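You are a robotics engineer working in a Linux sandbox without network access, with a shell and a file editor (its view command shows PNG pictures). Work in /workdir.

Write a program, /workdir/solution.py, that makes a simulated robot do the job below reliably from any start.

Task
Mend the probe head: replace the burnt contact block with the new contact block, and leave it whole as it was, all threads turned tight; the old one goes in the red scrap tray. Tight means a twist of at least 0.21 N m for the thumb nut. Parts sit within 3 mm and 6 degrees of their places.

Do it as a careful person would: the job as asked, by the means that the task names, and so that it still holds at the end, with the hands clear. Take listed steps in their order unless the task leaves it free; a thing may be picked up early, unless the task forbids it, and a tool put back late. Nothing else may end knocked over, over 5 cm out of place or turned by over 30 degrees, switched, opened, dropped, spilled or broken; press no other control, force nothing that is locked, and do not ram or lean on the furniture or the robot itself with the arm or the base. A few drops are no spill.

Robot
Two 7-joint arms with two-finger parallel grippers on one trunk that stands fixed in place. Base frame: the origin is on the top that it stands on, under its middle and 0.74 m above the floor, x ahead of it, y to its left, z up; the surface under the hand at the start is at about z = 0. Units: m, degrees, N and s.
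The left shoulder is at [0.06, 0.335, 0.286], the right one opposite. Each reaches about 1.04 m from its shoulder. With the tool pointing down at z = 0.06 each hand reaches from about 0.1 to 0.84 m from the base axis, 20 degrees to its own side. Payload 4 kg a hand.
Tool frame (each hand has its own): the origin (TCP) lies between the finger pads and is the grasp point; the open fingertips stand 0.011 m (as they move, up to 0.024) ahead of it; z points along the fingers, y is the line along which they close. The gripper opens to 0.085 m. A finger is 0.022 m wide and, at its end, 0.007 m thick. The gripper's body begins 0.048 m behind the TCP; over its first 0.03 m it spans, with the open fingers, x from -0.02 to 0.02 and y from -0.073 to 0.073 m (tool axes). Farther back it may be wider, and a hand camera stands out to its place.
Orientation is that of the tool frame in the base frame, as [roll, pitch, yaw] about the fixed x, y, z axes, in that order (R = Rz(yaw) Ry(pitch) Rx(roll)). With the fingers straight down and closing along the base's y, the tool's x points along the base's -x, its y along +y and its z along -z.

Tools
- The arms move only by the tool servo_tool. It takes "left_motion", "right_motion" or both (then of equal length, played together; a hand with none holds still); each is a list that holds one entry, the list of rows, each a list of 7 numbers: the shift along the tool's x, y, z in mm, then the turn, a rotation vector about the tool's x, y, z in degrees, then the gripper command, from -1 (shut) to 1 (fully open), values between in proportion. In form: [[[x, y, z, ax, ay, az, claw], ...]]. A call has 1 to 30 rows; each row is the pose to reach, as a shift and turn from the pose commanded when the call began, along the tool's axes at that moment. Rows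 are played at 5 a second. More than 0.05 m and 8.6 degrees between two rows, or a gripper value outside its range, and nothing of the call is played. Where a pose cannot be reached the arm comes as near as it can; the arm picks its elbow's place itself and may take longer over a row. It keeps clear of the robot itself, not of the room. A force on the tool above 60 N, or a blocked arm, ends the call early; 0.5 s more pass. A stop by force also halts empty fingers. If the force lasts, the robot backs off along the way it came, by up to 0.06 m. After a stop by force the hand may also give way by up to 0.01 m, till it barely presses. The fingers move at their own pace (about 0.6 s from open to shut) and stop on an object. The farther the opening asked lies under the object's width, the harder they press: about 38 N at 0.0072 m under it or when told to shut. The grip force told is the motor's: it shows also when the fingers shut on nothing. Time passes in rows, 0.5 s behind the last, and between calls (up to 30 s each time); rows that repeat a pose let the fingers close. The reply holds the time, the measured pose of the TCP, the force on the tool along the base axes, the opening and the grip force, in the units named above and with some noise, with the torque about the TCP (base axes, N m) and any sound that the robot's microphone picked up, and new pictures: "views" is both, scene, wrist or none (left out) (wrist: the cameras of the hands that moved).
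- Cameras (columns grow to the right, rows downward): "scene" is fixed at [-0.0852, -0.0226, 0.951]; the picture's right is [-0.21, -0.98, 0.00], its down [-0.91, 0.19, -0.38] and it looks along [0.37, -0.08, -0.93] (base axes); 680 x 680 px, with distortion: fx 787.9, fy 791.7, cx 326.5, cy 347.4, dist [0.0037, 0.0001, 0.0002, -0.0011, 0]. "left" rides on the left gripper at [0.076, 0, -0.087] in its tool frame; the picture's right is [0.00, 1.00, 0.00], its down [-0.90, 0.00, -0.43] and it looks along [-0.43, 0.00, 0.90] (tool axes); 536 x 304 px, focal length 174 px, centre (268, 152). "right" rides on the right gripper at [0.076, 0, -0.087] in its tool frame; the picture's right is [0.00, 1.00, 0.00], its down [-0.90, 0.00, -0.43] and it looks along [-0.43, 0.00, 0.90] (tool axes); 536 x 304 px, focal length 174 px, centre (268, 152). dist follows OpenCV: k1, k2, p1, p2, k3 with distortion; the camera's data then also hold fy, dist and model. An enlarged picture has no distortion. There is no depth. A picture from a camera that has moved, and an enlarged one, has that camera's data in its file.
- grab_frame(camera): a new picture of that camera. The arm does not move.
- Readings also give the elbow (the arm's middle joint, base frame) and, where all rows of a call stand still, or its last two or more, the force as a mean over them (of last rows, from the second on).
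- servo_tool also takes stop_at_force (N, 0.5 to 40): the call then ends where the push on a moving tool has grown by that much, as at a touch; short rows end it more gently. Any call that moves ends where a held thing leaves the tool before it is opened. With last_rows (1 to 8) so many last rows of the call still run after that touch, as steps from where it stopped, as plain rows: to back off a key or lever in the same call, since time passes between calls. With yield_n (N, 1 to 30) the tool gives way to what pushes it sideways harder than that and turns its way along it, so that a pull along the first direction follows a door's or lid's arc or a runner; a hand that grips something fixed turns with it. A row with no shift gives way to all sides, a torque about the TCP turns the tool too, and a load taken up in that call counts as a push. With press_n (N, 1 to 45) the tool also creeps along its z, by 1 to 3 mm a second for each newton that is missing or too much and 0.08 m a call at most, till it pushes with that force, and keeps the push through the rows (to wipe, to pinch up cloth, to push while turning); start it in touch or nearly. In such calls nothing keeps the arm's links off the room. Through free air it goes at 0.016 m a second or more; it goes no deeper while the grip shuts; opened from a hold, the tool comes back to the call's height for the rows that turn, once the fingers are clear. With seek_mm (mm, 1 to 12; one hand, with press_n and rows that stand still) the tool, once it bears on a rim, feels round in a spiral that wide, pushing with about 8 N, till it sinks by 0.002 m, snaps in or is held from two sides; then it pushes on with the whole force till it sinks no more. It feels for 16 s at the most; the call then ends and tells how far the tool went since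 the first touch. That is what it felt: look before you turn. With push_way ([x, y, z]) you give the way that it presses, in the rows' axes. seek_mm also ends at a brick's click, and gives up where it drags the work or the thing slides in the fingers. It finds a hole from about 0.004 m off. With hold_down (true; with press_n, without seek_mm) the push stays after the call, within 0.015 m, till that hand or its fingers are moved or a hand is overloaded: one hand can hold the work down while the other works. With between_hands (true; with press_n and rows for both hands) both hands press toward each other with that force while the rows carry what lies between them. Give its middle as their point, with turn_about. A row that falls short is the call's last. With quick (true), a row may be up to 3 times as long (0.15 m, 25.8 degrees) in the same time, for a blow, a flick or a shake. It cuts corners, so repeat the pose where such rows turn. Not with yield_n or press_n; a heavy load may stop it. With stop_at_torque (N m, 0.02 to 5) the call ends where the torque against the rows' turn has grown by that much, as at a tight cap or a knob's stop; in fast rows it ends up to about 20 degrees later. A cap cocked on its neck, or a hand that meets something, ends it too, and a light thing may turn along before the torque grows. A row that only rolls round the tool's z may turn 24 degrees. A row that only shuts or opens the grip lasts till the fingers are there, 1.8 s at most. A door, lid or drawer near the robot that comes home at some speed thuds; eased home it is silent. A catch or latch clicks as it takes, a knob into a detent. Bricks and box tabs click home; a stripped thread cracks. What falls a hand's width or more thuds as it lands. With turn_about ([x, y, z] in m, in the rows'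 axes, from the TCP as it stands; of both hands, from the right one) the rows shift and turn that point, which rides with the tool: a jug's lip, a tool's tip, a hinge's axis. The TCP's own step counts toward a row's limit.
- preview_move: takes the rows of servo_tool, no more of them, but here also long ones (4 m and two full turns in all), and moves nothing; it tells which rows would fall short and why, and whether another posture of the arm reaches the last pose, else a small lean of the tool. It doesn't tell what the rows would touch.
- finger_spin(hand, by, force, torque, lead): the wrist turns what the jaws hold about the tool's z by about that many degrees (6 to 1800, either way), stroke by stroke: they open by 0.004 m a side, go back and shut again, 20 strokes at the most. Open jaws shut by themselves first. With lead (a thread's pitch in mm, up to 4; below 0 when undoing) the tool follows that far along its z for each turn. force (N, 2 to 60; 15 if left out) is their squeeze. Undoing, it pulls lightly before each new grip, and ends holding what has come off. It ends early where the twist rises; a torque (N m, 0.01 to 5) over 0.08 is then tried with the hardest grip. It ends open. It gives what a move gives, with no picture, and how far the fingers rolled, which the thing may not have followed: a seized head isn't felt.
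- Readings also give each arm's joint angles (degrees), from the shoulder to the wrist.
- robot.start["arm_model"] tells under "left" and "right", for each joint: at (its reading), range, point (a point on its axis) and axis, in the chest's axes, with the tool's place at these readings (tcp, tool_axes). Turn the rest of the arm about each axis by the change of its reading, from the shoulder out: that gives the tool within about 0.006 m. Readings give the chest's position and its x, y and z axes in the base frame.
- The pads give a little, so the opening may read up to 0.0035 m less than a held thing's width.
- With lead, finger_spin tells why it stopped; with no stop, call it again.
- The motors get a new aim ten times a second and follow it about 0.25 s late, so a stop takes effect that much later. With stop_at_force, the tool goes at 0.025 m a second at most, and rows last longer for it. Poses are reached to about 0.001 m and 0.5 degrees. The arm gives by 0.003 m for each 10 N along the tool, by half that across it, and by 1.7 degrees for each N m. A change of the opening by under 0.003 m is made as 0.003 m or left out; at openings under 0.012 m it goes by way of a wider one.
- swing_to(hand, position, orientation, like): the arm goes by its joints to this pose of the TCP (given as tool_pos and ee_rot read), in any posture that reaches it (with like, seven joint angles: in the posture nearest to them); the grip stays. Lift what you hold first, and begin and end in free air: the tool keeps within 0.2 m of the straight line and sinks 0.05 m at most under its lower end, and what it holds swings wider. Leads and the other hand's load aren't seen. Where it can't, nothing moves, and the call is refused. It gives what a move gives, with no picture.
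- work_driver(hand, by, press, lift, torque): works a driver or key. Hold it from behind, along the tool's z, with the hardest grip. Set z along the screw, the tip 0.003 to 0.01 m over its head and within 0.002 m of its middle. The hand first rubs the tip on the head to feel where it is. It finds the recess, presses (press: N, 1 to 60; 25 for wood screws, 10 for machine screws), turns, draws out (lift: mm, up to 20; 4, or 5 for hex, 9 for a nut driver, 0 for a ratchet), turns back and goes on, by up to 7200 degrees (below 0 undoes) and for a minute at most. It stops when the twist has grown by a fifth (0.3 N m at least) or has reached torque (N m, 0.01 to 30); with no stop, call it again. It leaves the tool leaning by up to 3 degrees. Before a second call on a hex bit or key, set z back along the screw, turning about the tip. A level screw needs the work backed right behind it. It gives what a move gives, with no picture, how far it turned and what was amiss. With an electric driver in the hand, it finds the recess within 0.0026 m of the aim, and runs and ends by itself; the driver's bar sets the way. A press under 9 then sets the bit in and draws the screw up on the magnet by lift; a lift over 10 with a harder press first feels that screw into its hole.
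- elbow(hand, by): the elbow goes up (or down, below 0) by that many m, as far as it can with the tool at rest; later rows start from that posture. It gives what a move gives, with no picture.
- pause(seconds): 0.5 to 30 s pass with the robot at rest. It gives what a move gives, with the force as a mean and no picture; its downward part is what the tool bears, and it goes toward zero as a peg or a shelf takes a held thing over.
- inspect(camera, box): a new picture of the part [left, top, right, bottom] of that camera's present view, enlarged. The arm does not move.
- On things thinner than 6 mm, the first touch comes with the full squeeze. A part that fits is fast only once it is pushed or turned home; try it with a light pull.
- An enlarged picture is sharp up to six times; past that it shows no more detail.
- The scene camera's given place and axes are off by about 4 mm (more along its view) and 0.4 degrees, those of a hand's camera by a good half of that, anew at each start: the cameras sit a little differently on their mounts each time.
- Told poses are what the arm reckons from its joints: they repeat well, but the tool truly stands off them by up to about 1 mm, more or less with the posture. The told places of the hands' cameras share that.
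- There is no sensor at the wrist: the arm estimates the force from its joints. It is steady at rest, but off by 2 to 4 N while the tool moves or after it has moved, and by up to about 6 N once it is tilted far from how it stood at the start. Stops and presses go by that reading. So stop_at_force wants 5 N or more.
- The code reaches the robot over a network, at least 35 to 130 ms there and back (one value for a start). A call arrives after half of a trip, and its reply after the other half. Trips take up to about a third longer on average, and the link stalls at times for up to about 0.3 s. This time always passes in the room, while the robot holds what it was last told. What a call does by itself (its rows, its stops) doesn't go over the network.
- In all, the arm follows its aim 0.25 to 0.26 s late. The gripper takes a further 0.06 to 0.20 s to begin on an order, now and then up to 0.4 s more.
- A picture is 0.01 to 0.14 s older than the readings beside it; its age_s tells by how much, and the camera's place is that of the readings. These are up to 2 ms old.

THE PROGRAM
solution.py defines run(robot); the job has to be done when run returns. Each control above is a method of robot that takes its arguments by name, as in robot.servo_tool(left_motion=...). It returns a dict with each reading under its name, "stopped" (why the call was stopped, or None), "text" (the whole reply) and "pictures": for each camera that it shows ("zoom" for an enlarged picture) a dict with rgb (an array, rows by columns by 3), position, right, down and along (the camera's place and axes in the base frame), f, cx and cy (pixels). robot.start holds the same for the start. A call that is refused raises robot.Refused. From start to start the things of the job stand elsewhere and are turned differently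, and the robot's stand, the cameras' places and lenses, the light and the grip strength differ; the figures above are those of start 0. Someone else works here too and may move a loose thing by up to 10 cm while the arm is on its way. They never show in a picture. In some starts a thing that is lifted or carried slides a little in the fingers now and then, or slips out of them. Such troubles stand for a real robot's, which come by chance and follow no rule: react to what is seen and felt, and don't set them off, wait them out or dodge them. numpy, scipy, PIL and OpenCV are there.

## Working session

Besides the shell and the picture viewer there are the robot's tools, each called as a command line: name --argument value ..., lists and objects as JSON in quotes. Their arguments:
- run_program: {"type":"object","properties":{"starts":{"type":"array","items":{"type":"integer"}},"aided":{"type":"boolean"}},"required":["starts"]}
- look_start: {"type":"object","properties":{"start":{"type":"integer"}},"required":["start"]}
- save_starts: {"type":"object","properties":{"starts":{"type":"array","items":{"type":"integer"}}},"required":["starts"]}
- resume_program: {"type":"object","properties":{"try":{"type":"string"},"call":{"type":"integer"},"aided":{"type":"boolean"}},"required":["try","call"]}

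Start 0 reads:
clock: 0.0
left_tool_pos: [0.4453, 0.1147, 0.3116]
left_ee_rot: [-180.0, 0.0, -180.0]
left_contact_force: [-0.1, 0.0, -0.1]
left_moment: [0.0, -0.01, 0.01]
left_finger_gap: 0.0853
left_finger_force: 0.1
left_joint angles: [4.9, 22.3, -35.9, 82.2, 13.1, 79.7, 138.9]
left_elbow: [0.2159, 0.3229, 0.6762]
right_tool_pos: [0.4628, -0.3703, 0.2612]
right_ee_rot: [180.0, 0.0, 180.0]
right_contact_force: [0.0, 0.0, -0.1]
right_moment: [0.01, 0.02, 0.04]
right_finger_gap: 0.0853
right_finger_force: 0.0
right_joint angles: [40.0, 24.2, 65.5, 98.2, -23.0, 72.6, -149.2]
right_elbow: [0.2021, -0.223, 0.6671]
chest position: [-0.0, 0.0, 0.2857]
chest axes: [[1.0, 0.0001, 0.0], [-0.0001, 1.0, 0.0], [0.0, 0.0, 1.0]]
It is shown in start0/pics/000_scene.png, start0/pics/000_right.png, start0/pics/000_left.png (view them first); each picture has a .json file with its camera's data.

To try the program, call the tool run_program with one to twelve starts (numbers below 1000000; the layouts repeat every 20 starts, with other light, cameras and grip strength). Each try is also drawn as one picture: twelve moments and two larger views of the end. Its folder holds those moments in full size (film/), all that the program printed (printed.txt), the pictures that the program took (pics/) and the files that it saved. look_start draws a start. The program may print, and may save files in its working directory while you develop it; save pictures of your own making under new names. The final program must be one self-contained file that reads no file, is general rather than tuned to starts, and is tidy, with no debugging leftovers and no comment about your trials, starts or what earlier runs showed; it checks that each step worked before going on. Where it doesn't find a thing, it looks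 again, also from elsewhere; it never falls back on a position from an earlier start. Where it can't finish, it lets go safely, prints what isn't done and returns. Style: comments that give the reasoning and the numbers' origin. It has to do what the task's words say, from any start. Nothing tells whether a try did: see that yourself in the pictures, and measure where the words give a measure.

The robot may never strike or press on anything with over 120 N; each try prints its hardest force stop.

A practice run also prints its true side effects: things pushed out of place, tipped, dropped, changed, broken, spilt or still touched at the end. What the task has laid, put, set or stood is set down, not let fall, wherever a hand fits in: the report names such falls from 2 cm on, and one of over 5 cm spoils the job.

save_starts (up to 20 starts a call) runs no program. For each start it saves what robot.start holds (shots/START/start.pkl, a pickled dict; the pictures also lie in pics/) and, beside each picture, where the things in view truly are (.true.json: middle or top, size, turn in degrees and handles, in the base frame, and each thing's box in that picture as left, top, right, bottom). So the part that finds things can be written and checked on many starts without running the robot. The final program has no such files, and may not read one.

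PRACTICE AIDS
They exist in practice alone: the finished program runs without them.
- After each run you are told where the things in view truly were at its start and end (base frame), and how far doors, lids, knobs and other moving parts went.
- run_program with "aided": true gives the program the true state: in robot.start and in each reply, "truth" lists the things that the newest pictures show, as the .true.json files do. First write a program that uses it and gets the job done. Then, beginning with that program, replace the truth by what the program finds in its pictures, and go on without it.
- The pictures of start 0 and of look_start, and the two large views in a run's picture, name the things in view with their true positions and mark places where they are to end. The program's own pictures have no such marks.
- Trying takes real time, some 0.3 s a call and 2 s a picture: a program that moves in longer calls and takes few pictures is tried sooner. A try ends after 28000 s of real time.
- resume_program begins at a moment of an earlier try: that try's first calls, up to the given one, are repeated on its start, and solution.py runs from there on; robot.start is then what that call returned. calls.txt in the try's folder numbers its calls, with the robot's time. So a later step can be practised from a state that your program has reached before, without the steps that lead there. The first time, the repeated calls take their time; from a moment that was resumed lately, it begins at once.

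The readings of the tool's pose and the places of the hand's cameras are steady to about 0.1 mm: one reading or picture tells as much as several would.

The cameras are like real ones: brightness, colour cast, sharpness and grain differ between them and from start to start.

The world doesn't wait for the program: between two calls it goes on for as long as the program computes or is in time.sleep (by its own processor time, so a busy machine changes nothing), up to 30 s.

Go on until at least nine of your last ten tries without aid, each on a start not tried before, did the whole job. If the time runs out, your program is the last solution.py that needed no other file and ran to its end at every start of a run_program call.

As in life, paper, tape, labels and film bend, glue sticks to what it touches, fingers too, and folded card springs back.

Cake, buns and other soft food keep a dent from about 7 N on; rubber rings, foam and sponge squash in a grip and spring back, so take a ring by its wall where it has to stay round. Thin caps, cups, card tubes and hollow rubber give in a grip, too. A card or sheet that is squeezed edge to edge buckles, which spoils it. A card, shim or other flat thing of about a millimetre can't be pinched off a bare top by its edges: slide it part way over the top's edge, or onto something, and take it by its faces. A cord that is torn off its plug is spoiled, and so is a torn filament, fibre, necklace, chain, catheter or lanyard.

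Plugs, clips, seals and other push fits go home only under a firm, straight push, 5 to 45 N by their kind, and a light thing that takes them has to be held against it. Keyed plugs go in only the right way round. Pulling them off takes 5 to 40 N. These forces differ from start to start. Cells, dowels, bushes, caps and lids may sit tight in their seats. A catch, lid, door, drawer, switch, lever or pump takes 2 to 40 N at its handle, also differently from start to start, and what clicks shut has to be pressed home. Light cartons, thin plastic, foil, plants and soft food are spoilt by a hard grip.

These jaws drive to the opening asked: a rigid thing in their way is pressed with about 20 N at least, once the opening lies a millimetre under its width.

```bash
cd /workdir; ls -laR . | head -50; cat start0/pics/*.json; nproc; python3 -V
```

```text
.:
total 16
drwxr-xr-x  4 agent agent 4096 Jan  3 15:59 .
drwxr-xr-x 22 root  root  4096 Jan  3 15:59 ..
drwxr-xr-x  2 agent agent 4096 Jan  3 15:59 pics
drwxr-xr-x  3 agent agent 4096 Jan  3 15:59 start0

./pics:
total 8
drwxr-xr-x 2 agent agent 4096 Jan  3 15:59 .
drwxr-xr-x 4 agent agent 4096 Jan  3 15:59 ..

./start0:
total 12
drwxr-xr-x 3 agent agent 4096 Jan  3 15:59 .
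drwxr-xr-x 4 agent agent 4096 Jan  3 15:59 ..
drwxr-xr-x 2 agent agent 4096 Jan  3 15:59 pics

./start0/pics:
total 1208
drwxr-xr-x 2 agent agent   4096 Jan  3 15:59 .
drwxr-xr-x 3 agent agent   4096 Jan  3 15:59 ..
-rw-r--r-- 1 agent agent    196 Jan  1  1970 000_left.json
-rw-r--r-- 1 agent agent 267971 Jan  1  1970 000_left.png
-rw-r--r-- 1 agent agent    197 Jan  1  1970 000_right.json
-rw-r--r-- 1 agent agent 236082 Jan  1  1970 000_right.png
-rw-r--r-- 1 agent agent    276 Jan  1  1970 000_scene.json
-rw-r--r-- 1 agent agent 705435 Jan  1  1970 000_scene.png
{"position": [0.3699, 0.1149, 0.3998], "right": [-0.0012, 1.0, -0.0001], "down": [0.9032, 0.0011, 0.4291], "along": [0.4291, 0.0004, -0.9032], "f": 174.1, "cx": 268.0, "cy": 152.0, "age_s": 0.094}{"position": [0.3872, -0.3704, 0.3478], "right": [-0.0016, 1.0, -0.0005], "down": [0.9029, 0.0017, 0.4299], "along": [0.4299, 0.0003, -0.9029], "f": 174.1, "cx": 268.0, "cy": 152.0, "age_s": 0.091}{"position": [-0.0852, -0.0226, 0.951], "right": [-0.2081, -0.9781, 0.0], "down": [-0.905, 0.1925, -0.3793], "along": [0.371, -0.0789, -0.9253], "f": 787.9, "cx": 326.5, "cy": 347.4, "fy": 791.7, "dist": [0.0037, 0.0001, 0.0002, -0.0011, 0], "model": "radial", "age_s": 0.086}2
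Python 3.13.15
```

View /workdir/start0/pics/000_scene.png

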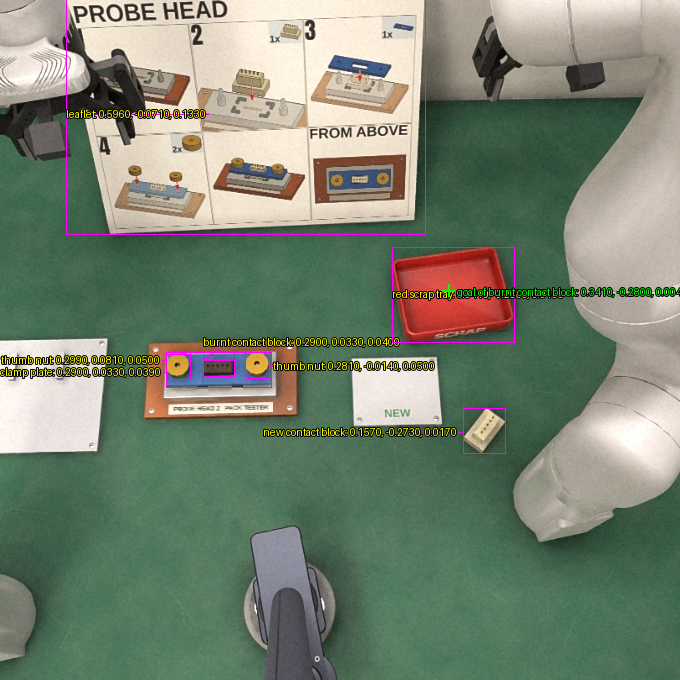

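View /workdir/start0/pics/000_right.png

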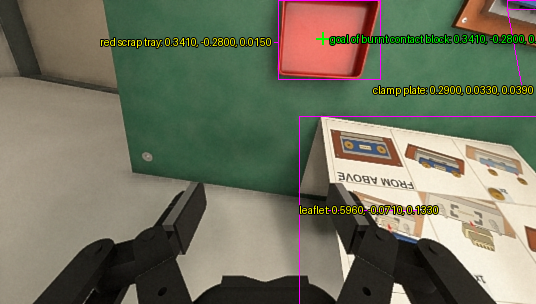

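View /workdir/start0/pics/000_left.png

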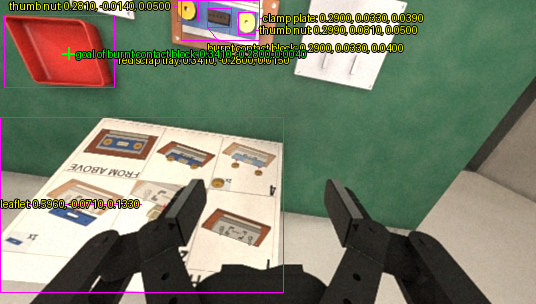

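save_starts --starts '[0,1,2,3,4,5,6,7,8,9,10,11,12,13,14,15,16,17,18,19]'

```text
shots/0: start.pkl, pics/000_scene.true.json, pics/000_right.true.json, pics/000_left.true.json
start 1: the simulator could not run this start; take another
shots/2: start.pkl, pics/000_scene.true.json, pics/000_right.true.json, pics/000_left.true.json
shots/3: start.pkl, pics/000_scene.true.json, pics/000_right.true.json, pics/000_left.true.json
shots/4: start.pkl, pics/000_scene.true.json, pics/000_right.true.json, pics/000_left.true.json
shots/5: start.pkl, pics/000_scene.true.json, pics/000_right.true.json, pics/000_left.true.json
shots/6: start.pkl, pics/000_scene.true.json, pics/000_right.true.json, pics/000_left.true.json
shots/7: start.pkl, pics/000_scene.true.json, pics/000_right.true.json, pics/000_left.true.json
shots/8: start.pkl, pics/000_scene.true.json, pics/000_right.true.json, pics/000_left.true.json
shots/9: start.pkl, pics/000_scene.true.json, pics/000_right.true.json, pics/000_left.true.json
shots/10: start.pkl, pics/000_scene.true.json, pics/000_right.true.json, pics/000_left.true.json
shots/11: start.pkl, pics/000_scene.true.json, pics/000_right.true.json, pics/000_left.true.json
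shots/12: start.pkl, pics/000_scene.true.json, pics/000_right.true.json, pics/000_left.true.json
shots/13: start.pkl, pics/000_scene.true.json, pics/000_right.true.json, pics/000_left.true.json
shots/14: start.pkl, pics/000_scene.true.json, pics/000_right.true.json, pics/000_left.true.json
shots/15: start.pkl, pics/000_scene.true.json, pics/000_right.true.json, pics/000_left.true.json
shots/16: start.pkl, pics/000_scene.true.json, pics/000_right.true.json, pics/000_left.true.json
shots/17: start.pkl, pics/000_scene.true.json, pics/000_right.true.json, pics/000_left.true.json
shots/18: start.pkl, pics/000_scene.true.json, pics/000_right.true.json, pics/000_left.true.json
shots/19: start.pkl, pics/000_scene.true.json, pics/000_right.true.json, pics/000_left.true.json
```

look_start --start 1

```text
start 1: the simulator could not run this start; take another
```

```bash
cd /workdir; ls -R shots/0; cat shots/0/pics/000_scene.true.json; echo; python3 -c "
import pickle
d=pickle.load(open('shots/0/start.pkl','rb'))
for k,v in d.items():
    if k=='pictures':
        for c,p in v.items(): print(c,{a:(b.shape if hasattr(b,'shape') and a=='rgb' else b) for a,b in p.items()})
    else: print(k,v)
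"
python3 - <<'E'
from PIL import Image
import glob
ss=[0]+list(range(2,20))
for k in range(0,19,6):
    im=Image.new('RGB',(680*3,680*2))
    for i,s in enumerate(ss[k:k+6]):
        im.paste(Image.open(f'/workdir/shots/{s}/pics/000_scene.png'),((i%3)*680,(i//3)*680))
    im.save(f'/tmp/m{k//6}.png')
E
```

```text
shots/0:
pics
start.pkl

shots/0/pics:
000_left.json
000_left.png
000_left.true.json
000_right.json
000_right.png
000_right.true.json
000_scene.json
000_scene.png
000_scene.true.json
{"time_s": 0.0, "things": [{"name": "new contact block", "centre": [0.157, -0.273, 0.017], "size": [0.048, 0.028, 0.033], "yaw": -51.0, "tilt": 0, "foot_top_z": [0.0, 0.033], "box": [463, 408, 505, 453]}, {"name": "clamp plate", "centre": [0.29, 0.033, 0.039], "size": [0.128, 0.04, 0.006], "yaw": -101.0, "tilt": 0, "foot_top_z": [0.036, 0.042], "box": [166, 352, 271, 387]}, {"name": "thumb nut", "centre": [0.299, 0.081, 0.05], "size": [0.028, 0.028, 0.016], "yaw": -101.0, "tilt": 0, "foot_top_z": [0.042, 0.058], "box": [166, 354, 190, 379]}, {"name": "thumb nut", "centre": [0.281, -0.014, 0.05], "size": [0.028, 0.028, 0.016], "yaw": -101.0, "tilt": 0, "foot_top_z": [0.042, 0.058], "box": [245, 352, 269, 378]}, {"name": "burnt contact block", "centre": [0.29, 0.033, 0.04], "size": [0.048, 0.028, 0.033], "yaw": -101.0, "tilt": 0, "foot_top_z": [0.024, 0.057], "box": [203, 360, 234, 376]}, {"name": "red scrap tray", "top": [0.341, -0.28, 0.004], "size": [0.124, 0.094], "yaw": -93.0}, {"name": "red scrap tray", "centre": [0.341, -0.28, 0.015], "size": [0.14, 0.11, 0.03], "yaw": -93.0, "tilt": 0, "foot_top_z": [0.0, 0.03], "box": [392, 247, 514, 342]}, {"name": "leaflet", "centre": [0.596, -0.071, 0.133], "size": [0.42, 0.193, 0.265], "yaw": -99.0, "tilt": 0, "foot_top_z": [0.0, 0.265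], "box": [66, -9, 425, 234]}]}
stopped None
text clock: 0.0
left_tool_pos: [0.4453, 0.1147, 0.3116]
left_ee_rot: [-180.0, 0.0, -180.0]
left_contact_force: [-0.1, 0.0, -0.1]
left_moment: [0.0, -0.01, 0.01]
left_finger_gap: 0.0853
left_finger_force: 0.1
left_joint angles: [4.9, 22.3, -35.9, 82.2, 13.1, 79.7, 138.9]
left_elbow: [0.2159, 0.3229, 0.6762]
right_tool_pos: [0.4628, -0.3703, 0.2612]
right_ee_rot: [180.0, 0.0, 180.0]
right_contact_force: [0.0, 0.0, -0.1]
right_moment: [0.01, 0.02, 0.04]
right_finger_gap: 0.0853
right_finger_force: 0.0
right_joint angles: [40.0, 24.2, 65.5, 98.2, -23.0, 72.6, -149.2]
right_elbow: [0.2021, -0.223, 0.6671]
chest position: [-0.0, 0.0, 0.2857]
chest axes: [[1.0, 0.0001, 0.0], [-0.0001, 1.0, 0.0], [0.0, 0.0, 1.0]]
clock 0.0
left_tool_pos [0.4453, 0.1147, 0.3116]
left_ee_rot [-180.0, 0.0, -180.0]
left_contact_force [-0.1, 0.0, -0.1]
left_moment [0.0, -0.01, 0.01]
left_finger_gap 0.0853
left_finger_force 0.1
left_joint angles [4.9, 22.3, -35.9, 82.2, 13.1, 79.7, 138.9]
left_elbow [0.2159, 0.3229, 0.6762]
right_tool_pos [0.4628, -0.3703, 0.2612]
right_ee_rot [180.0, 0.0, 180.0]
right_contact_force [0.0, 0.0, -0.1]
right_moment [0.01, 0.02, 0.04]
right_finger_gap 0.0853
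right_finger_force 0.0
right_joint angles [40.0, 24.2, 65.5, 98.2, -23.0, 72.6, -149.2]
right_elbow [0.2021, -0.223, 0.6671]
chest position [-0.0, 0.0, 0.2857]
chest axes [[1.0, 0.0001, 0.0], [-0.0001, 1.0, 0.0], [0.0, 0.0, 1.0]]
scene {'position': array([-0.0852, -0.0226,  0.951 ]), 'right': array([-0.2081, -0.9781,  0.    ]), 'down': array([-0.905 ,  0.1925, -0.3793]), 'along': array([ 0.371 , -0.0789, -0.9253]), 'f': 787.9, 'cx': 326.5, 'cy': 347.4, 'fy': 791.7, 'dist': array([ 0.0037,  0.0001,  0.0002, -0.0011,  0.    ]), 'model': 'radial', 'age_s': 0.086, 'rgb': (680, 680, 3)}
right {'position': array([ 0.3872, -0.3704,  0.3478]), 'right': array([-1.6e-03,  1.0e+00, -5.0e-04]), 'down': array([0.9029, 0.0017, 0.4299]), 'along': array([ 4.299e-01,  3.000e-04, -9.029e-01]), 'f': 174.1, 'cx': 268.0, 'cy': 152.0, 'age_s': 0.091, 'rgb': (304, 536, 3)}
left {'position': array([0.3699, 0.1149, 0.3998]), 'right': array([-1.2e-03,  1.0e+00, -1.0e-04]), 'down': array([0.9032, 0.0011, 0.4291]), 'along': array([ 4.291e-01,  4.000e-04, -9.032e-01]), 'f': 174.1, 'cx': 268.0, 'cy': 152.0, 'age_s': 0.094, 'rgb': (304, 536, 3)}
arm_model {'left': {'at': [4.88, 22.35, -35.92, 82.21, 13.1, 79.67, 138.89], 'range': [[-175.0, 175.0], [-126.0, 126.0], [-175.0, 175.0], [2.0, 145.0], [-175.0, 175.0], [-117.0, 117.0], [-175.0, 175.0]], 'point': [[0.06, 0.33, -0.1283], [0.0605, 0.3354, 0.0], [0.1407, 0.3349, 0.1946], [0.2165, 0.3232, 0.3906], [0.3671, 0.1836, 0.3546], [0.4455, 0.1149, 0.3355], [0.4453, 0.1148, 0.1681]], 'axis': [[0.0, 0.0, -1.0], [0.0852, 0.9964, 0.0], [0.3788, -0.0324, 0.9249], [0.6097, 0.7606, -0.2231], [0.7412, -0.6468, -0.1798], [0.6575, 0.7535, 0.0], [-0.0004, 0.0003, -1.0]], 'slides': [False, False, False, False, False, False, False], 'tcp': [0.4453, 0.1149, 0.026], 'tool_axes':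 [[-1.0, -0.0001, 0.0004], [-0.0001, 1.0, 0.0003], [-0.0004, 0.0003, -1.0]]}, 'right': {'at': [39.96, 24.24, 65.51, 98.25, -23.04, 72.57, -149.24], 'range': [[-175.0, 175.0], [-126.0, 126.0], [-175.0, 175.0], [2.0, 145.0], [-175.0, 175.0], [-117.0, 117.0], [-175.0, 175.0]], 'point': [[0.06, -0.33, -0.1283], [0.0635, -0.3341, 0.0], [0.1337, -0.2835, 0.1919], [0.2023, -0.2226, 0.3813], [0.3756, -0.3189, 0.3166], [0.4625, -0.3705, 0.2849], [0.4627, -0.3704, 0.1174]], 'axis': [[0.0, 0.0, 1.0], [-0.6423, 0.7665, 0.0], [-0.3146, -0.2637, -0.9119], [0.3698, 0.8507, -0.3736], [-0.82, 0.4879, 0.2992], [0.5113, 0.8594, -0.0001], [-0.0002, 0.0003, 1.0]], 'slides': [False, False, False, False, False, False, False], 'tcp': [0.4627, -0.3704, -0.0246], 'tool_axes': [[-1.0, -0.0003, -0.0002], [-0.0003, 1.0, -0.0003], [0.0002, -0.0003, -1.0]]}}
```

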